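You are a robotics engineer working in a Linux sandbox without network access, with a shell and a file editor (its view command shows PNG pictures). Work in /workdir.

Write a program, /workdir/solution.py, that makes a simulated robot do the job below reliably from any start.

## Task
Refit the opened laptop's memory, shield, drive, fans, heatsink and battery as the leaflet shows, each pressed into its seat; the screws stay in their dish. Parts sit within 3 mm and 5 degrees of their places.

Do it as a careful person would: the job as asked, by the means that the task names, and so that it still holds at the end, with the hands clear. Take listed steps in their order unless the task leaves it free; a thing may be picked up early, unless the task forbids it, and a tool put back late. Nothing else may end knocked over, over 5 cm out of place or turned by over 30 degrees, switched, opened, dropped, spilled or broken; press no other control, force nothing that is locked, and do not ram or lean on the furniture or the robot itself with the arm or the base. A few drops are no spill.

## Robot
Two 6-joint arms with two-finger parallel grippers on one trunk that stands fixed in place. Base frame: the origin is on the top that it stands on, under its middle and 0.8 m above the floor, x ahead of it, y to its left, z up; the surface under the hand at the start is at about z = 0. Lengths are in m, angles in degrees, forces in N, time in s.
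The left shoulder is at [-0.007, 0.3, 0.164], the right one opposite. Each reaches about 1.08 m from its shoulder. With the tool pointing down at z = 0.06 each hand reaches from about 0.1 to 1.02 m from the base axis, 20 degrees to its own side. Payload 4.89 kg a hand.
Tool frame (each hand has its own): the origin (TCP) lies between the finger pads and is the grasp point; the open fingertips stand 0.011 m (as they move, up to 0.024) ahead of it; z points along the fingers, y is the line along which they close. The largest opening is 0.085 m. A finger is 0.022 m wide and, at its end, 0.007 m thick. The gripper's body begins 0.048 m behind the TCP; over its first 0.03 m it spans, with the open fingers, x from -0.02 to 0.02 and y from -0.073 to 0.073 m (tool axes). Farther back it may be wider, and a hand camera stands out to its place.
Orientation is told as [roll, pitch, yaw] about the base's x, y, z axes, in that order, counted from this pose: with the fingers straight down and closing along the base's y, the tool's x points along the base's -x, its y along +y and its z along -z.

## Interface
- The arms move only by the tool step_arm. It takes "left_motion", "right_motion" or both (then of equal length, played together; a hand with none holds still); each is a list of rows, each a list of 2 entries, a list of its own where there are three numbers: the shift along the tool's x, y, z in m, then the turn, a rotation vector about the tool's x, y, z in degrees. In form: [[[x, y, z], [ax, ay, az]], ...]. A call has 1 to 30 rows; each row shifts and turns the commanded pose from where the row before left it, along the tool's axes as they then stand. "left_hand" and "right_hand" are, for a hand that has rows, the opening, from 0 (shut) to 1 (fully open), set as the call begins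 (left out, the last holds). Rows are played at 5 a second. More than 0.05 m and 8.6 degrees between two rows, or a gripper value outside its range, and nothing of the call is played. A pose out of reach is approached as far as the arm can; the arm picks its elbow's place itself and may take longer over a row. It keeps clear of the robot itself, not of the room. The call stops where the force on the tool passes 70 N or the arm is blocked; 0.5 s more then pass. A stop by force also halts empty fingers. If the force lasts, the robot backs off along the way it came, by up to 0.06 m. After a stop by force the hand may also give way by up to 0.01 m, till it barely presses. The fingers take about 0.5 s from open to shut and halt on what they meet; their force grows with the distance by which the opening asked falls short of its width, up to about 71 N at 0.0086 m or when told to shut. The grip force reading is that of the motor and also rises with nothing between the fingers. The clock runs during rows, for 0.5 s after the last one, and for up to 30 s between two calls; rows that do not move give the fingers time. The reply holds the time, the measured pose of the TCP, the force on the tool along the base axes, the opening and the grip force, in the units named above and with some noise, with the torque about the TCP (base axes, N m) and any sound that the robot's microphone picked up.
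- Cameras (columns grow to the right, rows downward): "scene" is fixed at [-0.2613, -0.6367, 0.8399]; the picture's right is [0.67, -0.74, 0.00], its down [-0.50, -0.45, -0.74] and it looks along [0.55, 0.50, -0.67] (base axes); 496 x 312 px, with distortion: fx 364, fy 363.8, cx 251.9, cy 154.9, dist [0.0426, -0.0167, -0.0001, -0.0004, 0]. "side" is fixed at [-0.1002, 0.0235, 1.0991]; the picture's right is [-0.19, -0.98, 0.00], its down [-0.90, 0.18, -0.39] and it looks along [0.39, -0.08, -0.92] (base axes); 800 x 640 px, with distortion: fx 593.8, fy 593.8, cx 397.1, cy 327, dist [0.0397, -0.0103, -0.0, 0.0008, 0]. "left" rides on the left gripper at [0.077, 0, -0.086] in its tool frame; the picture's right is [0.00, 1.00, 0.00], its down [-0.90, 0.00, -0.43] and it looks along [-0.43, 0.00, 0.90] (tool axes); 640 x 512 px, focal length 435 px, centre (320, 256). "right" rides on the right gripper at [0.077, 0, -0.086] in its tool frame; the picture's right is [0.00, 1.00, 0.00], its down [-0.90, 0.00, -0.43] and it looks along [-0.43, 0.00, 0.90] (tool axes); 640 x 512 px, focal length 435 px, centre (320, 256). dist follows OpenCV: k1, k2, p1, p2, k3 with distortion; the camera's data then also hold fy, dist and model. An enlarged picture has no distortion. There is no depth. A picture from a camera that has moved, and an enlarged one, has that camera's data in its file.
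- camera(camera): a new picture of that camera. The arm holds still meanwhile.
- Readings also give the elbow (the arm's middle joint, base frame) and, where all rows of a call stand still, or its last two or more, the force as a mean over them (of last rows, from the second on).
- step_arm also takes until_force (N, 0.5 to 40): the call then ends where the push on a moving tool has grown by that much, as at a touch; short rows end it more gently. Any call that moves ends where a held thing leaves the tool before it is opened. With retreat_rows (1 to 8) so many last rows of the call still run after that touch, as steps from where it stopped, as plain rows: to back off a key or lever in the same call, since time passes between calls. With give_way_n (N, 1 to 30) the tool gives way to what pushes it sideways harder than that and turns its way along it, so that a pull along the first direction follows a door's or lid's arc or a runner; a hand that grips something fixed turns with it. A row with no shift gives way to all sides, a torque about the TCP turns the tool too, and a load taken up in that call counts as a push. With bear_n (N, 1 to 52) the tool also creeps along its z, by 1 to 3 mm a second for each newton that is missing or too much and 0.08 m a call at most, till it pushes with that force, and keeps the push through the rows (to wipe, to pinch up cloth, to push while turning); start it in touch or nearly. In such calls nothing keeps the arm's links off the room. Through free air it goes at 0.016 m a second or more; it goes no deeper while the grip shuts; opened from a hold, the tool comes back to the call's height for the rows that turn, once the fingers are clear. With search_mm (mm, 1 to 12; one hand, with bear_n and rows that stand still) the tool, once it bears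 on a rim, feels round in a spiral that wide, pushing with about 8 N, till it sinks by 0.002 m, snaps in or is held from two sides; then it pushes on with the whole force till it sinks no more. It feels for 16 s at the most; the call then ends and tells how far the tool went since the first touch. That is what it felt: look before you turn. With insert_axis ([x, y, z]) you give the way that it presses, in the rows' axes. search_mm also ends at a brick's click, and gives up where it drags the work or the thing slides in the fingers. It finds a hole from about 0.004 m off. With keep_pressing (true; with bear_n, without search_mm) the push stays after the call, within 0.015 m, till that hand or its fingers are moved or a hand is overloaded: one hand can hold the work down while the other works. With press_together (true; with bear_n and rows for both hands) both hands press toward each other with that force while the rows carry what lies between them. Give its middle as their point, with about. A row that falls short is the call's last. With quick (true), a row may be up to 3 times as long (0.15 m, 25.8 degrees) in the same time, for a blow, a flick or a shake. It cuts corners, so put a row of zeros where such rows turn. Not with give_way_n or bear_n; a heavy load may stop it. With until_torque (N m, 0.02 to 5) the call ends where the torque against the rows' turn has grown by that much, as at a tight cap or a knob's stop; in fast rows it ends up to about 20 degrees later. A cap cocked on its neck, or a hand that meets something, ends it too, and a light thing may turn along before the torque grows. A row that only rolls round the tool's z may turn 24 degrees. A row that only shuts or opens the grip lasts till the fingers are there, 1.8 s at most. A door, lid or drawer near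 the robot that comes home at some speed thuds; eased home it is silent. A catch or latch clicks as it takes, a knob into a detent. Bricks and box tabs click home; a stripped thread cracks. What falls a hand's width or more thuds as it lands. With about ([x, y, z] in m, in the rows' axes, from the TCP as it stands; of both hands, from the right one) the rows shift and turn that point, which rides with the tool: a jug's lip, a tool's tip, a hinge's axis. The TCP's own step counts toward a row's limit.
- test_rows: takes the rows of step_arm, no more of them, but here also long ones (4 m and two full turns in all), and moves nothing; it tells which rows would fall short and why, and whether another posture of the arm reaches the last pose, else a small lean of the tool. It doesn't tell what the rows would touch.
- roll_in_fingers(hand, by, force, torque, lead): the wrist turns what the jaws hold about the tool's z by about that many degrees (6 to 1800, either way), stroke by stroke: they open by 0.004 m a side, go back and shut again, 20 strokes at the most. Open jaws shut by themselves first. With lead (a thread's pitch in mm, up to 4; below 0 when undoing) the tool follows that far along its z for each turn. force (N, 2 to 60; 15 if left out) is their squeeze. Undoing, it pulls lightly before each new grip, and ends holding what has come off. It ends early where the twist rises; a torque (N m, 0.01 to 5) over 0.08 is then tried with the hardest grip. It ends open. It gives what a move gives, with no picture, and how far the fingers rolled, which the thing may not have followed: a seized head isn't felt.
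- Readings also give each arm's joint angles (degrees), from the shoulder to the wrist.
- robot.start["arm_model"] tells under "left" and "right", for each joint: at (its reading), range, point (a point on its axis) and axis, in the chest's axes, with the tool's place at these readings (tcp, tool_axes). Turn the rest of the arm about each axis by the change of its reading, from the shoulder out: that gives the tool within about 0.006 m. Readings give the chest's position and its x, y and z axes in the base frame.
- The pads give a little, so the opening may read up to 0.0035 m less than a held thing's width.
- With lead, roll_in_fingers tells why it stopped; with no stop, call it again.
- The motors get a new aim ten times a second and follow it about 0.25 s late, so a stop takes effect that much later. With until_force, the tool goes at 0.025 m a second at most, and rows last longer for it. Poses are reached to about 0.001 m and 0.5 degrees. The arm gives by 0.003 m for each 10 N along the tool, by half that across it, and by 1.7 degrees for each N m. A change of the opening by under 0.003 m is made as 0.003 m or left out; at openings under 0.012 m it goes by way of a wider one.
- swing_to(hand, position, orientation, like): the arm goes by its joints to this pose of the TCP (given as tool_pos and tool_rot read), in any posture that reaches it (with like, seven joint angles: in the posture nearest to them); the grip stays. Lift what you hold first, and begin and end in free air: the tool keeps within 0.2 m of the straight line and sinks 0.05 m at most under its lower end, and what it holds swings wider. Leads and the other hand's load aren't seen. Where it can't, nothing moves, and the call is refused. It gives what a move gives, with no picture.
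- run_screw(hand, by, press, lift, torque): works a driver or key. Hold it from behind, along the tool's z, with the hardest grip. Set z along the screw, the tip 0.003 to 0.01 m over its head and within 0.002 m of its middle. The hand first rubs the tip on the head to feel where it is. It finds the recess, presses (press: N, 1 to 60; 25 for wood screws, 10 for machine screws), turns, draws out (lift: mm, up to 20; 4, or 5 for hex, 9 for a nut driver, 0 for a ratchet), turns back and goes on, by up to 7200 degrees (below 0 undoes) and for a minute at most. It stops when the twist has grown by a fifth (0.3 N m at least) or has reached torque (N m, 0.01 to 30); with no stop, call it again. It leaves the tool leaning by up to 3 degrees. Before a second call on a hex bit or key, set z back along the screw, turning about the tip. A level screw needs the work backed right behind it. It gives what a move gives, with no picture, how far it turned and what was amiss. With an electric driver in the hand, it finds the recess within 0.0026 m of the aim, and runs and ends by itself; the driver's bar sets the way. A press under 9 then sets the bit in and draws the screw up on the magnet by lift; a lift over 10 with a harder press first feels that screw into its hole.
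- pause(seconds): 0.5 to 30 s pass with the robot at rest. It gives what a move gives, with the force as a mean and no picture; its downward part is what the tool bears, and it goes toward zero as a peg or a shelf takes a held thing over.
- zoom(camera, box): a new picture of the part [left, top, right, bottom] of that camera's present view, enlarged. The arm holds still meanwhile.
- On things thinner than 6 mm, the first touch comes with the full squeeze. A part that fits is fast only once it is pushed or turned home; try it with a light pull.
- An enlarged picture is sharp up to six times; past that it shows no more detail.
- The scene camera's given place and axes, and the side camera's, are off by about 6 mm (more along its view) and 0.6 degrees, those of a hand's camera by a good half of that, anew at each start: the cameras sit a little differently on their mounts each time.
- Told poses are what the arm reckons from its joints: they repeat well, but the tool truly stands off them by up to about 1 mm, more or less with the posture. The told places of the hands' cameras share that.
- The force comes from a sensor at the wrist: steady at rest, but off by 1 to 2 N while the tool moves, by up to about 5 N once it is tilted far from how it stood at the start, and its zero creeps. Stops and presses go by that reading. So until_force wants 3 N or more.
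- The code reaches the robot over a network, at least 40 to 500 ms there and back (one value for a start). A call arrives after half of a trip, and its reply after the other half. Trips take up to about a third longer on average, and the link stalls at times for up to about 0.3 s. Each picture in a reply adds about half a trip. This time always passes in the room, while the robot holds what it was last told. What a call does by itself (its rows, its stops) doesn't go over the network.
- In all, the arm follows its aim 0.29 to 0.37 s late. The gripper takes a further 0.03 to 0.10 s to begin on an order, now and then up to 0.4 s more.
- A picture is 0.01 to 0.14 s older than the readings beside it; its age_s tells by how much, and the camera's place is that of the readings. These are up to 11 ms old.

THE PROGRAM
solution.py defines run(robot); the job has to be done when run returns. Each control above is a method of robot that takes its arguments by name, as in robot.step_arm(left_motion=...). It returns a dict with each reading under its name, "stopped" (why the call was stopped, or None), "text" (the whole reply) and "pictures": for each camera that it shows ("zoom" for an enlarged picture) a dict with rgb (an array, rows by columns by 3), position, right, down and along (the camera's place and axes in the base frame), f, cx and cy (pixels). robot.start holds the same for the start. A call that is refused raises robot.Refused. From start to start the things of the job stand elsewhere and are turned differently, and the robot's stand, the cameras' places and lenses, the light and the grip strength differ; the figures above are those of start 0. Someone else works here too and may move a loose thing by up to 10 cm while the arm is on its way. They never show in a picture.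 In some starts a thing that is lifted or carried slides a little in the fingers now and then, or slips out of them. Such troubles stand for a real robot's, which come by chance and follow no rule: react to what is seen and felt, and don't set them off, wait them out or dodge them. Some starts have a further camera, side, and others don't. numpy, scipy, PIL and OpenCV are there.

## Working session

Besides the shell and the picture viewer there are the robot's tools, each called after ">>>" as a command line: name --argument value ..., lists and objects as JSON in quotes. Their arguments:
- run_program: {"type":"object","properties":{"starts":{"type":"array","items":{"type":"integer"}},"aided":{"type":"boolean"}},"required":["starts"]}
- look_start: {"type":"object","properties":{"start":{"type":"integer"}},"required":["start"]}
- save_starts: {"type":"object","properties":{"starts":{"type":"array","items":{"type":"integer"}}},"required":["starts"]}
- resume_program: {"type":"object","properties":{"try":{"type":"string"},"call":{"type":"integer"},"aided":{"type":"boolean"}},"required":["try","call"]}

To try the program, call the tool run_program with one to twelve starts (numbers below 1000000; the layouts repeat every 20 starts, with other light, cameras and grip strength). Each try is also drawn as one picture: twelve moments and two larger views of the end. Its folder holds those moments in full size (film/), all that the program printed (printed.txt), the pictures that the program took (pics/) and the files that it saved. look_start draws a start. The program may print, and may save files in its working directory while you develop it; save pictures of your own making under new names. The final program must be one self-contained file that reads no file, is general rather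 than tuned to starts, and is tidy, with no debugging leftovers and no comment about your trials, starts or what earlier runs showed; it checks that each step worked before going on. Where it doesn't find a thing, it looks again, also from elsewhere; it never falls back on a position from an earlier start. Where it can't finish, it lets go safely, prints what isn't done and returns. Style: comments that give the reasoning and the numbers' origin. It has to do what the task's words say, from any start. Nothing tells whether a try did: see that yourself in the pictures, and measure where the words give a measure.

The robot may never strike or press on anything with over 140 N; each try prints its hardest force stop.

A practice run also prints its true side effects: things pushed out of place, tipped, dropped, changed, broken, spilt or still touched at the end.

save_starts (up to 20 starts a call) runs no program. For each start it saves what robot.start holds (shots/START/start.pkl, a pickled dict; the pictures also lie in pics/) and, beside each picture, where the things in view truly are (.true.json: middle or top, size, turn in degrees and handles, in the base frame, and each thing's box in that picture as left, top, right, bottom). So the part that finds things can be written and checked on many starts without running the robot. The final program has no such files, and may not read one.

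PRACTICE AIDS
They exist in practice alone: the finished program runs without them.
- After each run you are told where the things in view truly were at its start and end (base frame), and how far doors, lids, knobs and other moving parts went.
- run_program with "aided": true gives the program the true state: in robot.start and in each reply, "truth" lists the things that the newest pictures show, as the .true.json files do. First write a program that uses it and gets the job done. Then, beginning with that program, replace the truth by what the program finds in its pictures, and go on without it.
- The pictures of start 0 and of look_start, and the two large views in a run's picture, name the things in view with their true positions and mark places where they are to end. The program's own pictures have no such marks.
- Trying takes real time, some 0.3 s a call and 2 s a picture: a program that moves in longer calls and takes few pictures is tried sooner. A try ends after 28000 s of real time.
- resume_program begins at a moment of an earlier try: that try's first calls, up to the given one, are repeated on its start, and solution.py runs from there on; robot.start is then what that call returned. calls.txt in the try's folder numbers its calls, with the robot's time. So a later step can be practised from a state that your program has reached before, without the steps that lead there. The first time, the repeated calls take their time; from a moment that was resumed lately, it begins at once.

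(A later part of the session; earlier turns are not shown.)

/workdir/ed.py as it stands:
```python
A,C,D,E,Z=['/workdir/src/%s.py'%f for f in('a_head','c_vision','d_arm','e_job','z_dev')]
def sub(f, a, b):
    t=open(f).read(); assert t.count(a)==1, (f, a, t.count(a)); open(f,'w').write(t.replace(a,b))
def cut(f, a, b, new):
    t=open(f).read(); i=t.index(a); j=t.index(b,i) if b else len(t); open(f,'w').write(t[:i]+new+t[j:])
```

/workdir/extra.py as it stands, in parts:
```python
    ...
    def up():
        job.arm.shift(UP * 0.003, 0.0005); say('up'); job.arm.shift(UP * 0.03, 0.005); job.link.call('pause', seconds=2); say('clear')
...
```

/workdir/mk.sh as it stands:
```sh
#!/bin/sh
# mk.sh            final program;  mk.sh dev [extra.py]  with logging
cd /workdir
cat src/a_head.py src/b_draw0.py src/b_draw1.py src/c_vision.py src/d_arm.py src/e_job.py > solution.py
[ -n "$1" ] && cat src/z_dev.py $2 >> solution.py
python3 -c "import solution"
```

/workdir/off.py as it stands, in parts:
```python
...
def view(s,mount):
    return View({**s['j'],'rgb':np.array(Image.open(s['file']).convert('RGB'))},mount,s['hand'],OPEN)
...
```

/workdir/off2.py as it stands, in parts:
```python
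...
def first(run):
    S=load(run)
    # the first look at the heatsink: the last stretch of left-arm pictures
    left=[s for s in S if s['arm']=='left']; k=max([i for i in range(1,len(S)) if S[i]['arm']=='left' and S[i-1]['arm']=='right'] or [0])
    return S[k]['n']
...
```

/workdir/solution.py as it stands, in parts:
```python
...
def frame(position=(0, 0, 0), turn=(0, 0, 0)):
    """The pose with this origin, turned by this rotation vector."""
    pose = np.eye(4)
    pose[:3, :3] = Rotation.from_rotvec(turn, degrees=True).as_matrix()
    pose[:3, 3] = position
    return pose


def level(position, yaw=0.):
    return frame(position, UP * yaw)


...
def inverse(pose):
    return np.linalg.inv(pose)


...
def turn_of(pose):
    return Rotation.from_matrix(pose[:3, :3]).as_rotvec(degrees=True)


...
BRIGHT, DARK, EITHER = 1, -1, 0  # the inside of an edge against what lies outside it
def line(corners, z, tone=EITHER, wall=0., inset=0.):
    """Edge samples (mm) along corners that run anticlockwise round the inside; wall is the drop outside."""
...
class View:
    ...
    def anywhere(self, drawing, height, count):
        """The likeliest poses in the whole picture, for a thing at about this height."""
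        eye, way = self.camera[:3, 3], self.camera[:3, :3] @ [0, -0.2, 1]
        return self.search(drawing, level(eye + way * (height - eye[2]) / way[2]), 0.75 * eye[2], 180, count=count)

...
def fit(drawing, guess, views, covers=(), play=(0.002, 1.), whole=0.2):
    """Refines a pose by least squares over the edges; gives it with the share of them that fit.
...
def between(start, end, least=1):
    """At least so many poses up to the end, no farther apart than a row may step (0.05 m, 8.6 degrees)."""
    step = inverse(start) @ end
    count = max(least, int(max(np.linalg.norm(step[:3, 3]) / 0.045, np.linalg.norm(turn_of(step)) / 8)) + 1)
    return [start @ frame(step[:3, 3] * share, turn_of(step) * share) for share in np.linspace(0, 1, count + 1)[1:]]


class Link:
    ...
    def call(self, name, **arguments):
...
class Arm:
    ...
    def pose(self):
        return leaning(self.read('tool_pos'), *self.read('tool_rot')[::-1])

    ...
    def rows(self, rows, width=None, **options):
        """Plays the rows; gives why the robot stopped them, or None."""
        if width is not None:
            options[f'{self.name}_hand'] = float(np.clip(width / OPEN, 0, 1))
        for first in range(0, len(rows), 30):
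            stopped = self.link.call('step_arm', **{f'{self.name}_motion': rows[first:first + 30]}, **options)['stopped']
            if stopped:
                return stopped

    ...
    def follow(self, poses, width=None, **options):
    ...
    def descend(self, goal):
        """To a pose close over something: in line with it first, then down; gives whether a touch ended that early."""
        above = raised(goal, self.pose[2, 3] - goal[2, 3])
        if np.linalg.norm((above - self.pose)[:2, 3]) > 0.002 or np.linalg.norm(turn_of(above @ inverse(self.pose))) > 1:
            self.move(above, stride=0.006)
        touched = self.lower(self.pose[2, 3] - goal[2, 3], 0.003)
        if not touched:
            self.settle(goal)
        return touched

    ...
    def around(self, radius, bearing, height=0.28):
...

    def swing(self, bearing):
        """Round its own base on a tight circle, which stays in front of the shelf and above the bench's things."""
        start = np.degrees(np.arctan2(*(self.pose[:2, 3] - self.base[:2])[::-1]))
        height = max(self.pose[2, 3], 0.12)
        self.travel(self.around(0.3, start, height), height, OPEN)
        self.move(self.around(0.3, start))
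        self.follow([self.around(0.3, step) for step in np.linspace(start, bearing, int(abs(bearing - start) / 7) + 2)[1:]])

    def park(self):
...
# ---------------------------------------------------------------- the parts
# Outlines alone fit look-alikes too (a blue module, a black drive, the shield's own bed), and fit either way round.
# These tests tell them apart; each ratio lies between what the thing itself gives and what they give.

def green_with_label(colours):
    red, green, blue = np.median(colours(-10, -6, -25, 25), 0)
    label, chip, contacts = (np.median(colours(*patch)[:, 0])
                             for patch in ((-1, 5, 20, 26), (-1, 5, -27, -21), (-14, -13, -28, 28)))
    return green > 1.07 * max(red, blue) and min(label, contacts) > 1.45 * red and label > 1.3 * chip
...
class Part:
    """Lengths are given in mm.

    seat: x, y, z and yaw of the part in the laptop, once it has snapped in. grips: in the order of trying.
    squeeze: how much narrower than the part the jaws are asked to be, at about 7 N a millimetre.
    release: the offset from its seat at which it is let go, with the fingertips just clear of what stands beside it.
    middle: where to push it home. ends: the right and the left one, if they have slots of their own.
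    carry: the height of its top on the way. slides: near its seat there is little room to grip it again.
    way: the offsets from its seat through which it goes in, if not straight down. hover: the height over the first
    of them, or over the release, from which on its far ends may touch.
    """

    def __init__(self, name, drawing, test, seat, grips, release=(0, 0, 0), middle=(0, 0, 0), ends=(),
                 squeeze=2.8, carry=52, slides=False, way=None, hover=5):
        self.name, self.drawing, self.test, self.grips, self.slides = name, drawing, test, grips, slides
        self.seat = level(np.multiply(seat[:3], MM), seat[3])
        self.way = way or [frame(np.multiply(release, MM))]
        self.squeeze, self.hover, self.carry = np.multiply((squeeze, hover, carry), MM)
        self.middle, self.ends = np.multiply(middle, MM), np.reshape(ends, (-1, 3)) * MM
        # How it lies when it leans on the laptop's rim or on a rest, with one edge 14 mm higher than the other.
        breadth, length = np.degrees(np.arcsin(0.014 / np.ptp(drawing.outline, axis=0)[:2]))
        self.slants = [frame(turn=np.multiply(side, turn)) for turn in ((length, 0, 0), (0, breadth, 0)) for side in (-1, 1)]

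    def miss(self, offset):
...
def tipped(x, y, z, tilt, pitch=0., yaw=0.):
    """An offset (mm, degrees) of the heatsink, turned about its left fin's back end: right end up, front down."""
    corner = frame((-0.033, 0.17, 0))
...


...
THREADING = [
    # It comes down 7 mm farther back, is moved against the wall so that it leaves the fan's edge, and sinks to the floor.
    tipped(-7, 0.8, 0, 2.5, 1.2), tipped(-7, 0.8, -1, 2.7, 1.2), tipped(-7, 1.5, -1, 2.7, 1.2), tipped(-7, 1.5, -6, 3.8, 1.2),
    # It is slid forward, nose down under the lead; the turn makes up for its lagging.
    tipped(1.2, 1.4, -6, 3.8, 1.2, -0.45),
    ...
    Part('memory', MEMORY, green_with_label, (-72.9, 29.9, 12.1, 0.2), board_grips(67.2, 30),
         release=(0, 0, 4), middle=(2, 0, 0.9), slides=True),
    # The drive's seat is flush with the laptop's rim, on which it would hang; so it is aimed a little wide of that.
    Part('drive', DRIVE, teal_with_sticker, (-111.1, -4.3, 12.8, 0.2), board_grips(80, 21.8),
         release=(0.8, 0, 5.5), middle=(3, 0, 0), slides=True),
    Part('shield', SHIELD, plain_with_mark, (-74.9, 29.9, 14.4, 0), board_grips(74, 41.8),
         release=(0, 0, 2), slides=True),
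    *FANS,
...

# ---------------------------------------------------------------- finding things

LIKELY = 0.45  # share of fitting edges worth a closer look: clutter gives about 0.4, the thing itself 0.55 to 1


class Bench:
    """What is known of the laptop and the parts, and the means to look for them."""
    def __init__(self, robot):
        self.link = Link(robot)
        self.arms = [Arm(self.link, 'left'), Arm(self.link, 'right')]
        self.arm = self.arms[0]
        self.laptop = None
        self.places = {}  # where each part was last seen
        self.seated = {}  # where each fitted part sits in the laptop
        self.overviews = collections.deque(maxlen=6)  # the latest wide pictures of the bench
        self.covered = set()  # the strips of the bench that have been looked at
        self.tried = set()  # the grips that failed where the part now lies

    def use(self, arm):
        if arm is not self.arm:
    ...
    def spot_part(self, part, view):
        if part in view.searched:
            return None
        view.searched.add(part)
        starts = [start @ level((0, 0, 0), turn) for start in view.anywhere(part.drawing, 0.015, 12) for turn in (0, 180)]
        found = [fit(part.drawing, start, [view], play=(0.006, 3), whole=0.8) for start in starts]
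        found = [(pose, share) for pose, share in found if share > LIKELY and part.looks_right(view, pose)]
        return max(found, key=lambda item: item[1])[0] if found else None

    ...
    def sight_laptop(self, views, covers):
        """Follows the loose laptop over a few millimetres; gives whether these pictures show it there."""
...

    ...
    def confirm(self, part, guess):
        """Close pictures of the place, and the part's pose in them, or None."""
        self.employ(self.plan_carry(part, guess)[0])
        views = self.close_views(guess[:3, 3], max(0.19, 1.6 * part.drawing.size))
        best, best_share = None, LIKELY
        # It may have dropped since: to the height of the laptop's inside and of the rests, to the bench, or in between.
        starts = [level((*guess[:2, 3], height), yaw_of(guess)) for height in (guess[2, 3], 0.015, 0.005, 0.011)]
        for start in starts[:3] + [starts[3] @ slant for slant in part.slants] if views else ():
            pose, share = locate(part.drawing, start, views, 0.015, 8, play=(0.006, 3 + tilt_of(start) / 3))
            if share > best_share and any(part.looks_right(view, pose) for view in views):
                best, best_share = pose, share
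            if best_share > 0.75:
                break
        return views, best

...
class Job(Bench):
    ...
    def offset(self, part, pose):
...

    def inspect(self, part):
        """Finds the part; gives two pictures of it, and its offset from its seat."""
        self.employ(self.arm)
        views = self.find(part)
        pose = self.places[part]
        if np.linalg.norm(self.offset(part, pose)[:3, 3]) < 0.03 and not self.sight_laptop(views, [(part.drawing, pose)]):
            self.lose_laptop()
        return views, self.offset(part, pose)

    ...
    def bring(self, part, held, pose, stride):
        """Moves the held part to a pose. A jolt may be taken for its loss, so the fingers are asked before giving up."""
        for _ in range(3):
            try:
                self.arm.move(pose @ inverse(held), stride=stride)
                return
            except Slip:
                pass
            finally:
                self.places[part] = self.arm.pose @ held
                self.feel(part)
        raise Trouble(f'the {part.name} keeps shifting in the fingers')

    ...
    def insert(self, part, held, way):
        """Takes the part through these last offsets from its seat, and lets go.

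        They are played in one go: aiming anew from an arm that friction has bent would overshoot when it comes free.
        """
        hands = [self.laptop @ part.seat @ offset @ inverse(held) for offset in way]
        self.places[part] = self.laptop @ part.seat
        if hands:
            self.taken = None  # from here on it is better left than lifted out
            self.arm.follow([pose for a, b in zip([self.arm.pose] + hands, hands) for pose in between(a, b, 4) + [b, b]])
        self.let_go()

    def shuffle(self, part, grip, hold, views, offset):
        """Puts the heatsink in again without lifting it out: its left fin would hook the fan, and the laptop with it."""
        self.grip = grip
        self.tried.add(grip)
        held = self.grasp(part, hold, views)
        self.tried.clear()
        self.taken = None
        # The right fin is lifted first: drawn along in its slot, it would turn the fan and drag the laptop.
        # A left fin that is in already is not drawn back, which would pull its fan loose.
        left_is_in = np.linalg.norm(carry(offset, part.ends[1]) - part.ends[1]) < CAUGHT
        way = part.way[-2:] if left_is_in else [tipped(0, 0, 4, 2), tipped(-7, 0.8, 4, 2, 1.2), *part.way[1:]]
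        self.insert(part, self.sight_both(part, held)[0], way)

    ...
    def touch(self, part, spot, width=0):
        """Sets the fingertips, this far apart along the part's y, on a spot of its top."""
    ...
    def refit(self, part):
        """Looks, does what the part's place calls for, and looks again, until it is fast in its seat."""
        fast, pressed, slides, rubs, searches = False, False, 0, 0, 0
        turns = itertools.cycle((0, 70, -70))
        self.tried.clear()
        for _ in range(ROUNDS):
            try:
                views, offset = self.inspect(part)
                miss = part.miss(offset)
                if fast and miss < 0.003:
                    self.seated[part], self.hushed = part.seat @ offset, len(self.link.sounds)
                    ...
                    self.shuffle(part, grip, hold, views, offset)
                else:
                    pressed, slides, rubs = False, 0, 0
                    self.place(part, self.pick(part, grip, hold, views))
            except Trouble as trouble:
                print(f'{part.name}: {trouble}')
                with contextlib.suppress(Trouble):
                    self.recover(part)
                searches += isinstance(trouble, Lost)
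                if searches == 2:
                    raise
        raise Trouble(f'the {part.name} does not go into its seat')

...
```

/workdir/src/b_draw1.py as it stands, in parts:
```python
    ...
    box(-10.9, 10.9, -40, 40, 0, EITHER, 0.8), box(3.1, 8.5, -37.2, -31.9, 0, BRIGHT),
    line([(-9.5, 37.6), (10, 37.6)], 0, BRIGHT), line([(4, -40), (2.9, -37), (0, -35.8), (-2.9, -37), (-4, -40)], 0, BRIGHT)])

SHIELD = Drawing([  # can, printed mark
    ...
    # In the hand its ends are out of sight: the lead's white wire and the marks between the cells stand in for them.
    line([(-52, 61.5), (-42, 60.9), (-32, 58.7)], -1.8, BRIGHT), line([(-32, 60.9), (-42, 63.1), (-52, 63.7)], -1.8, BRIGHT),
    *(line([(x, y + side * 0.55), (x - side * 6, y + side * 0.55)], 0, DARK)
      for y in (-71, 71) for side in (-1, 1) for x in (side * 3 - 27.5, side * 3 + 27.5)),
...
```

View /workdir/v/a.png

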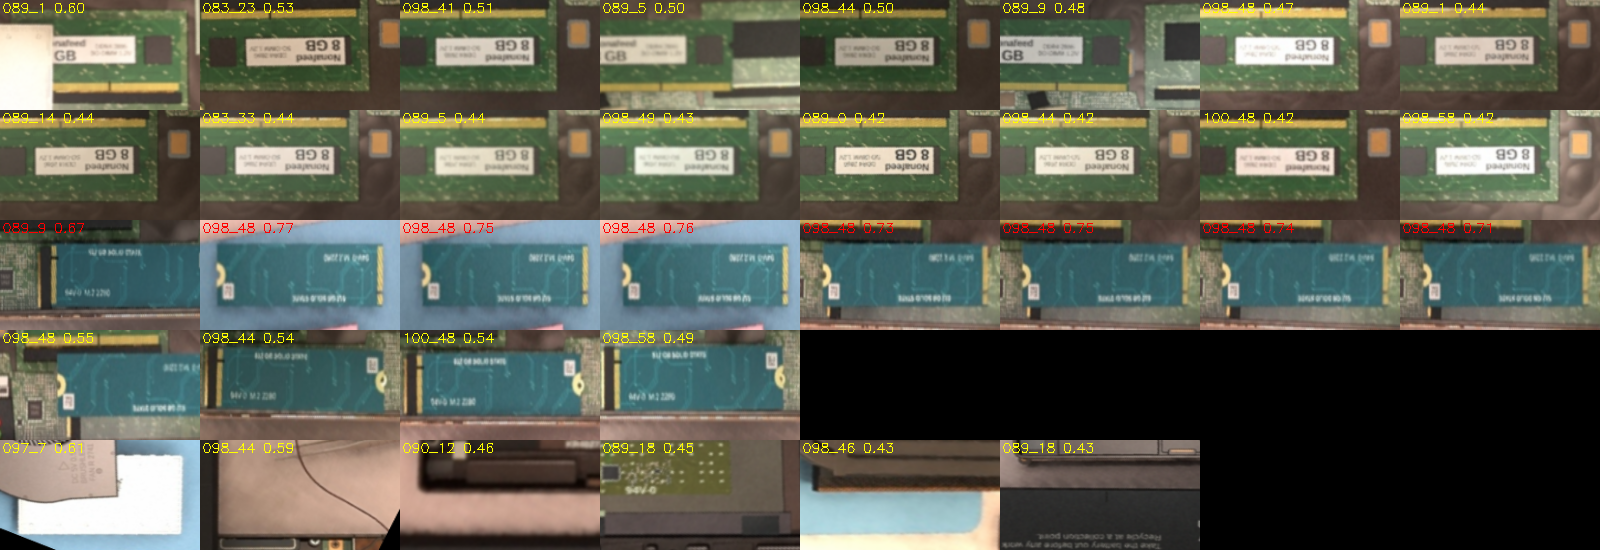

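```bash
cd /workdir && python3 - <<'EOF'
from ed import *
B='/workdir/src/b_draw1.py'
sub(E,'''LIKELY = 0.45  # share of fitting edges worth a closer look: clutter gives about 0.4, the thing itself 0.55 to 1


''','')
sub(E,'''# ---------------------------------------------------------------- finding things

''','''# ---------------------------------------------------------------- finding things

''')
sub(E,'''# These tests tell them apart; each ratio lies between what the thing itself gives and what they give.

''','''# These tests tell them apart; each ratio lies between what the thing itself gives and what they give.

LIKELY = 0.45  # share of fitting edges worth a closer look: clutter gives about 0.4, the thing itself 0.55 to 1


''')
sub(E,"(a blue module, a black drive, the shield's own bed)","(a blue module, a black drive, an empty bed)")
sub(E,'''    of them, or over the release, from which on its far ends may touch.
''','''    of them, or over the release, from which on its far ends may touch.
    sure: the share of fitting edges asked of close pictures; a plain rectangle half fits between any two long edges.
''')
sub(E,"way=None, hover=5):","way=None, hover=5, sure=LIKELY):")
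sub(E,'''        self.name, self.drawing, self.test, self.grips, self.slides = name, drawing, test, grips, slides
''','''        self.name, self.drawing, self.test, self.sure = name, drawing, test, sure
        self.grips, self.slides = grips, slides
''')
sub(E,'''        self.slants = [frame(turn=np.multiply(side, turn)) for turn in ((length, 0, 0), (0, breadth, 0)) for side in (-1, 1)]
''','''        self.slants = [frame(turn=turn) for turn in ((-length, 0, 0), (length, 0, 0), (0, -breadth, 0), (0, breadth, 0))]
'''.replace("self.slants = [frame(turn=turn) for turn in ((-length, 0, 0), (length, 0, 0), (0, -breadth, 0), (0, breadth, 0))]","self.slants = [frame(turn=(x, y, 0)) for x, y in ((-length, 0), (length, 0), (0, -breadth), (0, breadth))]"))
sub(E,"middle=(2, 0, 0.9), slides=True)","middle=(2, 0, 0.9), slides=True, sure=0.56)")
sub(E,"middle=(3, 0, 0), slides=True)","middle=(3, 0, 0), slides=True, sure=0.56)")
sub(E,"release=(0, 0, 2), slides=True)","release=(0, 0, 2), slides=True, sure=0.66)")
sub(E,"        best, best_share = None, LIKELY\n","        best, best_share = None, LIKELY if self.searches else part.sure  # if it is nowhere, it may be half hidden\n")
sub(E,'''        self.tried = set()  # the grips that failed where the part now lies
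''','''        self.tried = set()  # the grips that failed where the part now lies
        self.searches = 0  # how often the whole bench was searched in vain for the present part
''')
sub(E,"fast, pressed, slides, rubs, searches = False, False, 0, 0, 0","fast, pressed, slides, rubs, self.searches = False, False, 0, 0, 0")
sub(E,"                searches += isinstance(trouble, Lost)\n                if searches == 2:","                self.searches += isinstance(trouble, Lost)\n                if self.searches == 2:")
# long lines
sub(B,"    line([(-9.5, 37.6), (10, 37.6)], 0, BRIGHT), line([(4,","    line([(-9.5, 37.6), (10, 37.6)], 0, BRIGHT),\n    line([(4,")
sub(B,"-1.8, BRIGHT), line([(-32, 60.9)","-1.8, BRIGHT),\n    line([(-32, 60.9)")
sub(D,'''            stopped = self.link.call('step_arm', **{f'{self.name}_motion': rows[first:first + 30]}, **options)['stopped']
''','''            options[f'{self.name}_motion'] = rows[first:first + 30]
            stopped = self.link.call('step_arm', **options)['stopped']
''')
sub(D,'''        if np.linalg.norm((above - self.pose)[:2, 3]) > 0.002 or np.linalg.norm(turn_of(above @ inverse(self.pose))) > 1:
''','''        aside, turn = (above - self.pose)[:2, 3], turn_of(above @ inverse(self.pose))
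        if np.linalg.norm(aside) > 0.002 or np.linalg.norm(turn) > 1:
''')
sub(D,'''        self.follow([self.around(0.3, step) for step in np.linspace(start, bearing, int(abs(bearing - start) / 7) + 2)[1:]])
''','''        steps = np.linspace(start, bearing, int(abs(bearing - start) / 7) + 2)[1:]
        self.follow([self.around(0.3, step) for step in steps])
''')
sub(E,'''    # It comes down 7 mm farther back, is moved against the wall so that it leaves the fan's edge, and sinks to the floor.
    tipped(-7, 0.8, 0, 2.5, 1.2), tipped(-7, 0.8, -1, 2.7, 1.2), tipped(-7, 1.5, -1, 2.7, 1.2), tipped(-7, 1.5, -6, 3.8, 1.2),
''','''    # It comes down 7 mm farther back.
    tipped(-7, 0.8, 0, 2.5, 1.2), tipped(-7, 0.8, -1, 2.7, 1.2),
    # It is moved against the wall, so that it leaves the fan's edge, and sinks to the floor.
    tipped(-7, 1.5, -1, 2.7, 1.2), tipped(-7, 1.5, -6, 3.8, 1.2),
''')
sub(E,'''        starts = [start @ level((0, 0, 0), turn) for start in view.anywhere(part.drawing, 0.015, 12) for turn in (0, 180)]
        found = [fit(part.drawing, start, [view], play=(0.006, 3), whole=0.8) for start in starts]
''','''        found = [fit(part.drawing, start @ level((0, 0, 0), turn), [view], play=(0.006, 3), whole=0.8)
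                 for start in view.anywhere(part.drawing, 0.015, 12) for turn in (0, 180)]
''')
sub(E,'''        if np.linalg.norm(self.offset(part, pose)[:3, 3]) < 0.03 and not self.sight_laptop(views, [(part.drawing, pose)]):
''','''        near_seat = np.linalg.norm(self.offset(part, pose)[:3, 3]) < 0.03
        if near_seat and not self.sight_laptop(views, [(part.drawing, pose)]):
''')
sub(E,"Moves the held part to a pose. A jolt may be taken for its loss, so the fingers are asked before giving up.","Moves the held part to a pose. A jolt may be taken for its loss, so the fingers are asked first.")
sub(E,'''            self.arm.follow([pose for a, b in zip([self.arm.pose] + hands, hands) for pose in between(a, b, 4) + [b, b]])
''','''            legs = zip([self.arm.pose] + hands, hands)
            self.arm.follow([pose for start, end in legs for pose in between(start, end, 4) + [end, end]])
''')
sub(E,"Puts the heatsink in again without lifting it out: its left fin would hook the fan, and the laptop with it.","Puts the heatsink in again without lifting it out, in which its left fin would hook fan and laptop.")
EOF
./mk.sh; awk 'length>120{print FNR": "$0}' solution.py; python3 -m pyflakes solution.py 2>&1 | head; grep -n -i -E "trial|start [0-9]|earlier run|debug" solution.py; grep -n -B3 -A3 "finding things" solution.py; wc -l solution.py
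```

```text
python3.13: No module named pyflakes
842-]
843-
844-
845:# ---------------------------------------------------------------- finding things
846-
847-class Bench:
848-    """What is known of the laptop and the parts, and the means to look for them."""
1371 solution.py
```

>>> run_program --starts '[80,81,82,83,84,85,86,87,88,89,92,94]'

```text
start 80: the program ran to its end; ended at 1062 s after 541 calls; force stops 1, the hardest at 70 N; side effects: none; picture: runs/114_start80/film.png
truly, at the start (base frame, m): memory module middle [0.235, 0.12, 0.016], turned -90.0 degrees; memory shield middle [0.17, 0.12, 0.013], turned -90.0 degrees; teal ssd middle [0.203, 0.025, 0.016], turned 0.0 degrees; brown cooling fan middle [0.191, 0.317, 0.018], turned -90.0 degrees; black cooling fan middle [0.195, 0.227, 0.018], turned -90.0 degrees; heatsink middle [0.342, 0.181, 0.016], turned -90.0 degrees; laptop battery middle [0.474, -0.43, 0.005], turned -90.0 degrees; bit magnetiser middle [0.435, -0.021, 0.01], turned -90.0 degrees; laptop parts rest middle [0.265, 0.175, 0.008], turned -90.0 degrees; red screwdriver middle [0.33, -0.062, 0.007], turned 98.0 degrees; touchpad ribbon cable middle [0.338, -0.276, 0.009], turned to -0.0 degrees (shut 0.0, open 50.0); touchpad connector latch middle [0.314, -0.276, 0.012], turned to -0.0 degrees (shut 0.0, open 90.0); keyboard ribbon cable middle [0.338, -0.314, 0.009], turned to -0.0 degrees (shut 0.0, open 50.0); keyboard connector latch middle [0.314, -0.314, 0.012], turned to -0.0 degrees (shut 0.0, open 90.0); audio board ribbon cable middle [0.325, -0.217, 0.01], turned to -0.0 degrees (shut 0.0, open 50.0); audio board connector latch middle [0.314, -0.218, 0.012], turned to -0.0 degrees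 (shut 0.0, open 90.0)
truly, at the end (base frame, m): memory module middle [0.227, -0.269, 0.012], turned -90.0 degrees; memory shield middle [0.224, -0.269, 0.012], turned -90.0 degrees; teal ssd middle [0.189, -0.303, 0.012], turned -90.0 degrees; brown cooling fan middle [0.271, -0.182, 0.011], turned -90.0 degrees; black cooling fan middle [0.274, -0.408, 0.011], turned -90.0 degrees; heatsink middle [0.262, -0.3, 0.012], turned -90.0 degrees; laptop battery middle [0.359, -0.302, 0.013], turned -90.0 degrees; keyboard ribbon cable middle [0.338, -0.314, 0.009], turned to 0.0 degrees (shut 0.0, open 50.0); touchpad ribbon cable middle [0.338, -0.276, 0.009], turned to 0.0 degrees (shut 0.0, open 50.0); keyboard connector latch middle [0.314, -0.314, 0.012], turned to -0.0 degrees (shut 0.0, open 90.0); backlight ribbon cable middle [0.326, -0.339, 0.01], turned to -0.0 degrees (shut 0.0, open 50.0); touchpad connector latch middle [0.314, -0.276, 0.012], turned to -0.0 degrees (shut 0.0, open 90.0); backlight connector latch middle [0.315, -0.339, 0.012], turned to -0.0 degrees (shut 0.0, open 90.0); sensor ribbon cable middle [0.327, -0.35, 0.01], turned to -0.0 degrees (shut 0.0, open 50.0); sensor connector latch middle [0.315, -0.35, 0.012], turned to -0.0 degrees (shut 0.0, open 90.0); laptop lid middle [0.299, -0.3, 0.003], turned to -0.0 degrees (shut 0.0, open 135.0)
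truly, parts that move: touchpad ribbon cable turns from 0 (shut) to 50 (open) degrees: -0 at the start, -0 to -0 on the way, 0 at the end; touchpad connector latch turns from 0 (shut) to 90 (open) degrees: -0 at the start, -0 to -0 on the way, -0 at the end; keyboard ribbon cable turns from 0 (shut) to 50 (open) degrees: -0 at the start, -0 to -0 on the way, 0 at the end; keyboard connector latch turns from 0 (shut) to 90 (open) degrees: -0 at the start, -0 to -0 on the way, -0 at the end; audio board ribbon cable turns from 0 (shut) to 50 (open) degrees: -0 at the start, -0 to -0 on the way, -0 at the end; audio board connector latch turns from 0 (shut) to 90 (open) degrees: -0 at the start, -0 to -0 on the way, -0 at the end; right fan wheel turns from 0 (shut) to 360 (open) degrees: -0 at the start, -0.5 to -0 on the way, -0.5 at the end; backlight ribbon cable turns from 0 (shut) to 50 (open) degrees: -0 at the start, -0 to -0 on the way, -0 at the end
memory: the fingers find no room beside the memory
memory: the memory is not between the fingers
black fan: the black fan is not between the fingers
battery: the battery is not between the fingers
All parts are refitted.

start 81: the program ran to its end; ended at 1055 s after 529 calls; force stops 0; side effects: none; picture: runs/114_start81/film.png
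truly, at the start (base frame, m): memory module middle [0.235, 0.12, 0.016], turned -90.0 degrees; memory shield middle [0.17, 0.12, 0.013], turned -90.0 degrees; teal ssd middle [0.203, 0.025, 0.016], turned 0.0 degrees; brown cooling fan middle [0.191, 0.317, 0.018], turned -90.0 degrees; black cooling fan middle [0.195, 0.227, 0.018], turned -90.0 degrees; heatsink middle [0.342, 0.181, 0.016], turned -90.0 degrees; laptop battery middle [0.474, -0.43, 0.005], turned -90.0 degrees; bit magnetiser middle [0.435, -0.021, 0.01], turned -90.0 degrees; laptop leaflet middle [0.581, -0.005, 0.133], turned -91.0 degrees; red screwdriver middle [0.33, -0.062, 0.007], turned 98.0 degrees; keyboard ribbon cable middle [0.338, -0.314, 0.009], turned to -0.0 degrees (shut 0.0, open 50.0); touchpad ribbon cable middle [0.338, -0.276, 0.009], turned to -0.0 degrees (shut 0.0, open 50.0); backlight ribbon cable middle [0.326, -0.339, 0.01], turned to -0.0 degrees (shut 0.0, open 50.0); sensor ribbon cable middle [0.327, -0.35, 0.01], turned to -0.0 degrees (shut 0.0, open 50.0); usb board ribbon cable middle [0.331, -0.38, 0.009], turned to -0.0 degrees (shut 0.0, open 50.0); keyboard connector latch middle [0.314, -0.314, 0.012], turned to -0.0 degrees (shut 0.0, open 90.0)
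truly, at the end (base frame, m): memory module middle [0.227, -0.269, 0.012], turned -91.0 degrees; memory shield middle [0.224, -0.269, 0.012], turned -89.0 degrees; teal ssd middle [0.189, -0.304, 0.012], turned -90.0 degrees; brown cooling fan middle [0.271, -0.183, 0.011], turned -91.0 degrees; black cooling fan middle [0.274, -0.408, 0.011], turned -89.0 degrees; heatsink middle [0.262, -0.301, 0.012], turned -90.0 degrees; laptop battery middle [0.359, -0.303, 0.013], turned -90.0 degrees; keyboard ribbon cable middle [0.338, -0.314, 0.009], turned to 0.0 degrees (shut 0.0, open 50.0); touchpad ribbon cable middle [0.337, -0.277, 0.009], turned to 0.0 degrees (shut 0.0, open 50.0); keyboard connector latch middle [0.314, -0.314, 0.012], turned to -0.0 degrees (shut 0.0, open 90.0); backlight ribbon cable middle [0.326, -0.34, 0.01], turned to -0.0 degrees (shut 0.0, open 50.0); touchpad connector latch middle [0.314, -0.277, 0.012], turned to -0.0 degrees (shut 0.0, open 90.0); backlight connector latch middle [0.315, -0.34, 0.012], turned to -0.0 degrees (shut 0.0, open 90.0); sensor ribbon cable middle [0.327, -0.35, 0.01], turned to -0.0 degrees (shut 0.0, open 50.0); sensor connector latch middle [0.315, -0.351, 0.012], turned to -0.0 degrees (shut 0.0, open 90.0); laptop lid middle [0.299, -0.3, 0.003], turned to -0.0 degrees (shut 0.0, open 135.0)
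truly, parts that move: keyboard ribbon cable turns from 0 (shut) to 50 (open) degrees: -0 at the start, -0 to -0 on the way, 0 at the end; touchpad ribbon cable turns from 0 (shut) to 50 (open) degrees: -0 at the start, -0 to -0 on the way, 0 at the end; backlight ribbon cable turns from 0 (shut) to 50 (open) degrees: -0 at the start, -0 to -0 on the way, -0 at the end; sensor ribbon cable turns from 0 (shut) to 50 (open) degrees: -0 at the start, -0 to -0 on the way, -0 at the end; usb board ribbon cable turns from 0 (shut) to 50 (open) degrees: -0 at the start, -0 to -0 on the way, -0 at the end; keyboard connector latch turns from 0 (shut) to 90 (open) degrees: -0 at the start, -0 to -0 on the way, -0 at the end; usb board connector latch turns from 0 (shut) to 90 (open) degrees: -0 at the start, -0 to -0 on the way, -0 at the end; red antenna lead turns from 0 (shut) to 150 (open) degrees: 150 at the start, 150 to 150 on the way, 150 at the end
All parts are refitted.

start 82: the program ran to its end; ended at 1562 s after 753 calls; force stops 0; side effects: none; picture: runs/114_start82/film.png
truly, at the start (base frame, m): memory module middle [0.228, 0.734, 0.016], turned -91.0 degrees; memory shield middle [0.163, 0.734, 0.013], turned -91.0 degrees; teal ssd middle [0.196, 0.639, 0.016], turned -1.0 degrees; brown cooling fan middle [0.186, 0.931, 0.018], turned -91.0 degrees; black cooling fan middle [0.189, 0.841, 0.018], turned -91.0 degrees; heatsink middle [0.336, 0.793, 0.016], turned -91.0 degrees; laptop battery middle [0.474, 0.17, 0.005], turned -90.0 degrees; red antenna lead middle [0.363, 0.097, 0.045], turned to 150.0 degrees (shut 0.0, open 150.0); left fan wheel middle [0.198, 0.934, 0.018], turned to 0.0 degrees (shut 0.0, open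 360.0); laptop parts rest middle [0.259, 0.788, 0.008], turned -91.0 degrees; right fan wheel middle [0.197, 0.834, 0.018], turned to -0.0 degrees (shut 0.0, open 360.0); nylon spudger middle [0.38, -0.035, 0.003], turned 87.0 degrees; tweezers leg middle [0.313, 0.057, 0.004], turned to -0.0 degrees (shut 0.0, open 3.0); steel tweezers middle [0.323, 0.063, 0.005], turned -90.0 degrees; blue memory module middle [0.385, -0.13, 0.001], turned -95.0 degrees; black ssd middle [0.33, -0.13, 0.001], turned -82.0 degrees
truly, at the end (base frame, m): memory module middle [0.231, 0.339, 0.012], turned -91.0 degrees; memory shield middle [0.229, 0.339, 0.012], turned -91.0 degrees; teal ssd middle [0.192, 0.305, 0.012], turned -91.0 degrees; brown cooling fan middle [0.277, 0.425, 0.011], turned -91.0 degrees; black cooling fan middle [0.276, 0.2, 0.011], turned -91.0 degrees; heatsink middle [0.266, 0.308, 0.012], turned -91.0 degrees; laptop battery middle [0.363, 0.304, 0.013], turned -91.0 degrees; keyboard ribbon cable middle [0.341, 0.293, 0.009], turned to -0.0 degrees (shut 0.0, open 50.0); touchpad ribbon cable middle [0.342, 0.33, 0.009], turned to 0.0 degrees (shut 0.0, open 50.0); keyboard connector latch middle [0.318, 0.293, 0.012], turned to -0.0 degrees (shut 0.0, open 90.0); backlight ribbon cable middle [0.329, 0.268, 0.01], turned to -0.0 degrees (shut 0.0, open 50.0); touchpad connector latch middle [0.318, 0.331, 0.012], turned to -0.0 degrees (shut 0.0, open 90.0); backlight connector latch middle [0.318, 0.268, 0.012], turned to -0.0 degrees (shut 0.0, open 90.0); sensor ribbon cable middle [0.33, 0.257, 0.01], turned to -0.0 degrees (shut 0.0, open 50.0); sensor connector latch middle [0.318, 0.257, 0.012], turned to -0.0 degrees (shut 0.0, open 90.0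); laptop lid middle [0.303, 0.307, 0.003], turned to -0.0 degrees (shut 0.0, open 135.0)
truly, parts that move: red antenna lead turns from 0 (shut) to 150 (open) degrees: 150 at the start, 150 to 150 on the way, 150 at the end; left fan wheel turns from 0 (shut) to 360 (open) degrees: 0 at the start, -0.2 to 0.1 on the way, -0.1 at the end; right fan wheel turns from 0 (shut) to 360 (open) degrees: -0 at the start, -1.2 to 0.6 on the way, -0.4 at the end; tweezers leg turns from 0 (shut) to 3 (open) degrees: -0 at the start, -0 to -0 on the way, -0 at the end; usb board connector latch turns from 0 (shut) to 90 (open) degrees: -0 at the start, -0 to -0 on the way, -0 at the end; spray pump head slides from 0 (shut) to 6 (open) mm: -0 at the start, -0 to -0 on the way, -0 at the end; syringe plunger slides from 0 (shut) to 30 (open) mm: 0 at the start, 0 to 0 on the way, 0 at the end; sensor connector latch turns from 0 (shut) to 90 (open) degrees: -0 at the start, -0 to -0 on the way, -0 at the end
black fan: the black fan does not show in the hand as it was taken
heatsink: the load shifted
heatsink: the load shifted
All parts are refitted.

start 83: the program ran to its end; ended at 1051 s after 499 calls; force stops 0; side effects: none; picture: runs/114_start83/film.png
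truly, at the start (base frame, m): memory module middle [0.228, 0.127, 0.016], turned -91.0 degrees; memory shield middle [0.163, 0.129, 0.013], turned -91.0 degrees; teal ssd middle [0.194, 0.033, 0.016], turned -1.0 degrees; brown cooling fan middle [0.189, 0.325, 0.018], turned -91.0 degrees; black cooling fan middle [0.19, 0.235, 0.018], turned -91.0 degrees; heatsink middle [0.337, 0.186, 0.016], turned -91.0 degrees; laptop battery middle [0.474, -0.43, 0.005], turned -90.0 degrees; red antenna lead middle [0.362, -0.503, 0.045], turned to 150.0 degrees (shut 0.0, open 150.0); usb board ribbon cable middle [0.331, -0.38, 0.009], turned to -0.0 degrees (shut 0.0, open 50.0); sensor ribbon cable middle [0.327, -0.35, 0.01], turned to -0.0 degrees (shut 0.0, open 50.0); backlight ribbon cable middle [0.326, -0.339, 0.01], turned to -0.0 degrees (shut 0.0, open 50.0); keyboard ribbon cable middle [0.338, -0.314, 0.009], turned to -0.0 degrees (shut 0.0, open 50.0); steel tweezers middle [0.323, -0.537, 0.005], turned -90.0 degrees; tweezers leg middle [0.313, -0.543, 0.004], turned to -0.0 degrees (shut 0.0, open 3.0); keyboard connector latch middle [0.314, -0.314, 0.012], turned to -0.0 degrees (shut 0.0, open 90.0); drive tester middle [0.59, -0.66, 0.012], turned -90.0 degrees
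truly, at the end (base frame, m): memory module middle [0.227, -0.269, 0.012], turned -90.0 degrees; memory shield middle [0.224, -0.269, 0.012], turned -90.0 degrees; teal ssd middle [0.189, -0.303, 0.012], turned -90.0 degrees; brown cooling fan middle [0.271, -0.182, 0.011], turned -90.0 degrees; black cooling fan middle [0.274, -0.408, 0.011], turned -89.0 degrees; heatsink middle [0.262, -0.3, 0.012], turned -90.0 degrees; laptop battery middle [0.359, -0.302, 0.013], turned -90.0 degrees; keyboard ribbon cable middle [0.338, -0.314, 0.009], turned to 0.0 degrees (shut 0.0, open 50.0); touchpad ribbon cable middle [0.338, -0.276, 0.009], turned to 0.0 degrees (shut 0.0, open 50.0); keyboard connector latch middle [0.315, -0.314, 0.012], turned to -0.0 degrees (shut 0.0, open 90.0); backlight ribbon cable middle [0.326, -0.339, 0.01], turned to -0.0 degrees (shut 0.0, open 50.0); touchpad connector latch middle [0.314, -0.276, 0.012], turned to -0.0 degrees (shut 0.0, open 90.0); backlight connector latch middle [0.315, -0.339, 0.012], turned to -0.0 degrees (shut 0.0, open 90.0); sensor ribbon cable middle [0.327, -0.35, 0.01], turned to -0.0 degrees (shut 0.0, open 50.0); sensor connector latch middle [0.315, -0.35, 0.012], turned to -0.0 degrees (shut 0.0, open 90.0); laptop lid middle [0.299, -0.3, 0.003], turned to -0.0 degrees (shut 0.0, open 135.0)
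truly, parts that move: red antenna lead turns from 0 (shut) to 150 (open) degrees: 150 at the start, 150 to 150 on the way, 150 at the end; usb board ribbon cable turns from 0 (shut) to 50 (open) degrees: -0 at the start, -0 to -0 on the way, -0 at the end; sensor ribbon cable turns from 0 (shut) to 50 (open) degrees: -0 at the start, -0 to -0 on the way, -0 at the end; backlight ribbon cable turns from 0 (shut) to 50 (open) degrees: -0 at the start, -0 to -0 on the way, -0 at the end; keyboard ribbon cable turns from 0 (shut) to 50 (open) degrees: -0 at the start, -0 to -0 on the way, 0 at the end; tweezers leg turns from 0 (shut) to 3 (open) degrees: -0 at the start, -0 to -0 on the way, -0 at the end; keyboard connector latch turns from 0 (shut) to 90 (open) degrees: -0 at the start, -0 to -0 on the way, -0 at the end; right fan wheel turns from 0 (shut) to 360 (open) degrees: -0 at the start, -0.1 to 0.5 on the way, 0.5 at the end
All parts are refitted.

start 84: the program ran to its end; ended at 1069 s after 495 calls; force stops 0; side effects: none; picture: runs/114_start84/film.png
truly, at the start (base frame, m): memory module middle [0.235, 0.12, 0.016], turned -90.0 degrees; memory shield middle [0.17, 0.12, 0.013], turned -90.0 degrees; teal ssd middle [0.203, 0.025, 0.016], turned 0.0 degrees; brown cooling fan middle [0.191, 0.317, 0.018], turned -90.0 degrees; black cooling fan middle [0.195, 0.227, 0.018], turned -90.0 degrees; heatsink middle [0.342, 0.181, 0.016], turned -90.0 degrees; laptop battery middle [0.474, -0.43, 0.005], turned -90.0 degrees; red antenna lead middle [0.362, -0.503, 0.045], turned to 150.0 degrees (shut 0.0, open 150.0); usb board ribbon cable middle [0.331, -0.38, 0.009], turned to -0.0 degrees (shut 0.0, open 50.0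); bit magnetiser middle [0.435, -0.021, 0.01], turned -90.0 degrees; laptop leaflet middle [0.58, -0.044, 0.133], turned -90.0 degrees; keyboard ribbon cable middle [0.338, -0.314, 0.009], turned to -0.0 degrees (shut 0.0, open 50.0); drive tester middle [0.59, -0.66, 0.012], turned -90.0 degrees; steel tweezers middle [0.323, -0.537, 0.005], turned -90.0 degrees; red screwdriver middle [0.33, -0.062, 0.007], turned 98.0 degrees; tweezers leg middle [0.313, -0.543, 0.004], turned to -0.0 degrees (shut 0.0, open 3.0)
truly, at the end (base frame, m): memory module middle [0.227, -0.269, 0.012], turned -90.0 degrees; memory shield middle [0.224, -0.269, 0.012], turned -92.0 degrees; teal ssd middle [0.189, -0.303, 0.012], turned -90.0 degrees; brown cooling fan middle [0.271, -0.182, 0.011], turned -91.0 degrees; black cooling fan middle [0.274, -0.407, 0.011], turned -89.0 degrees; heatsink middle [0.262, -0.3, 0.012], turned -90.0 degrees; laptop battery middle [0.359, -0.302, 0.013], turned -90.0 degrees; keyboard ribbon cable middle [0.338, -0.314, 0.009], turned to -0.0 degrees (shut 0.0, open 50.0); touchpad ribbon cable middle [0.338, -0.276, 0.009], turned to 0.0 degrees (shut 0.0, open 50.0); keyboard connector latch middle [0.315, -0.314, 0.012], turned to -0.0 degrees (shut 0.0, open 90.0); backlight ribbon cable middle [0.326, -0.339, 0.01], turned to -0.0 degrees (shut 0.0, open 50.0); touchpad connector latch middle [0.314, -0.276, 0.012], turned to -0.0 degrees (shut 0.0, open 90.0); backlight connector latch middle [0.315, -0.339, 0.012], turned to -0.0 degrees (shut 0.0, open 90.0); sensor ribbon cable middle [0.327, -0.35, 0.01], turned to -0.0 degrees (shut 0.0, open 50.0); sensor connector latch middle [0.315, -0.35, 0.012], turned to -0.0 degrees (shut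 0.0, open 90.0); laptop lid middle [0.299, -0.3, 0.003], turned to -0.0 degrees (shut 0.0, open 135.0)
truly, parts that move: red antenna lead turns from 0 (shut) to 150 (open) degrees: 150 at the start, 150 to 150 on the way, 150 at the end; usb board ribbon cable turns from 0 (shut) to 50 (open) degrees: -0 at the start, -0 to -0 on the way, 0 at the end; keyboard ribbon cable turns from 0 (shut) to 50 (open) degrees: -0 at the start, -0 to -0 on the way, -0 at the end; tweezers leg turns from 0 (shut) to 3 (open) degrees: -0 at the start, -0 to -0 on the way, -0 at the end; right fan wheel turns from 0 (shut) to 360 (open) degrees: -0 at the start, -2 to -0 on the way, -2 at the end; white antenna lead turns from 0 (shut) to 150 (open) degrees: 0 at the start, 0 to 0 on the way, 0 at the end; left fan wheel turns from 0 (shut) to 360 (open) degrees: 0 at the start, -0.2 to 0 on the way, -0.2 at the end; touchpad ribbon cable turns from 0 (shut) to 50 (open) degrees: -0 at the start, -0 to -0 on the way, 0 at the end
black fan: the black fan is not between the fingers
black fan: the black fan is not between the fingers
All parts are refitted.

start 85: the program ran to its end; ended at 895 s after 458 calls; force stops 0; side effects: none; picture: runs/114_start85/film.png
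truly, at the start (base frame, m): memory module middle [0.235, 0.12, 0.016], turned -90.0 degrees; memory shield middle [0.17, 0.12, 0.013], turned -90.0 degrees; teal ssd middle [0.203, 0.025, 0.016], turned 0.0 degrees; brown cooling fan middle [0.191, 0.317, 0.018], turned -90.0 degrees; black cooling fan middle [0.195, 0.227, 0.018], turned -90.0 degrees; heatsink middle [0.342, 0.181, 0.016], turned -90.0 degrees; laptop battery middle [0.474, -0.43, 0.005], turned -90.0 degrees; bit magnetiser middle [0.435, -0.021, 0.01], turned -90.0 degrees; laptop leaflet middle [0.581, -0.044, 0.133], turned -89.0 degrees; red screwdriver middle [0.33, -0.062, 0.007], turned 98.0 degrees; touchpad ribbon cable middle [0.338, -0.276, 0.009], turned to -0.0 degrees (shut 0.0, open 50.0); touchpad connector latch middle [0.314, -0.276, 0.012], turned to -0.0 degrees (shut 0.0, open 90.0); audio board ribbon cable middle [0.325, -0.217, 0.01], turned to -0.0 degrees (shut 0.0, open 50.0); keyboard ribbon cable middle [0.338, -0.314, 0.009], turned to -0.0 degrees (shut 0.0, open 50.0); audio board connector latch middle [0.314, -0.218, 0.012], turned to -0.0 degrees (shut 0.0, open 90.0); keyboard connector latch middle [0.314, -0.314, 0.012], turned to -0.0 degrees (shut 0.0, open 90.0)
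truly, at the end (base frame, m): memory module middle [0.227, -0.269, 0.012], turned -90.0 degrees; memory shield middle [0.224, -0.269, 0.012], turned -90.0 degrees; teal ssd middle [0.189, -0.303, 0.012], turned -90.0 degrees; brown cooling fan middle [0.271, -0.182, 0.011], turned -91.0 degrees; black cooling fan middle [0.274, -0.407, 0.011], turned -89.0 degrees; heatsink middle [0.262, -0.3, 0.012], turned -90.0 degrees; laptop battery middle [0.359, -0.302, 0.013], turned -90.0 degrees; keyboard ribbon cable middle [0.338, -0.314, 0.009], turned to -0.0 degrees (shut 0.0, open 50.0); touchpad ribbon cable middle [0.338, -0.276, 0.009], turned to -0.0 degrees (shut 0.0, open 50.0); keyboard connector latch middle [0.315, -0.314, 0.012], turned to -0.0 degrees (shut 0.0, open 90.0); backlight ribbon cable middle [0.326, -0.339, 0.01], turned to -0.0 degrees (shut 0.0, open 50.0); touchpad connector latch middle [0.314, -0.276, 0.012], turned to -0.0 degrees (shut 0.0, open 90.0); backlight connector latch middle [0.315, -0.339, 0.012], turned to -0.0 degrees (shut 0.0, open 90.0); sensor ribbon cable middle [0.327, -0.35, 0.01], turned to -0.0 degrees (shut 0.0, open 50.0); sensor connector latch middle [0.315, -0.35, 0.012], turned to -0.0 degrees (shut 0.0, open 90.0); laptop lid middle [0.299, -0.3, 0.003], turned to -0.0 degrees (shut 0.0, open 135.0)
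truly, parts that move: touchpad ribbon cable turns from 0 (shut) to 50 (open) degrees: -0 at the start, -0 to -0 on the way, -0 at the end; touchpad connector latch turns from 0 (shut) to 90 (open) degrees: -0 at the start, -0 to -0 on the way, -0 at the end; audio board ribbon cable turns from 0 (shut) to 50 (open) degrees: -0 at the start, -0 to -0 on the way, 0 at the end; keyboard ribbon cable turns from 0 (shut) to 50 (open) degrees: -0 at the start, -0 to -0 on the way, -0 at the end; audio board connector latch turns from 0 (shut) to 90 (open) degrees: -0 at the start, -0 to -0 on the way, -0 at the end; keyboard connector latch turns from 0 (shut) to 90 (open) degrees: -0 at the start, -0 to -0 on the way, -0 at the end; backlight connector latch turns from 0 (shut) to 90 (open) degrees: -0 at the start, -0 to -0 on the way, -0 at the end; backlight ribbon cable turns from 0 (shut) to 50 (open) degrees: -0 at the start, -0 to -0 on the way, -0 at the end
shield: the fingers find no room beside the shield
All parts are refitted.

start 86: the program ran to its end; ended at 1102 s after 495 calls; force stops 0; side effects: none; picture: runs/114_start86/film.png
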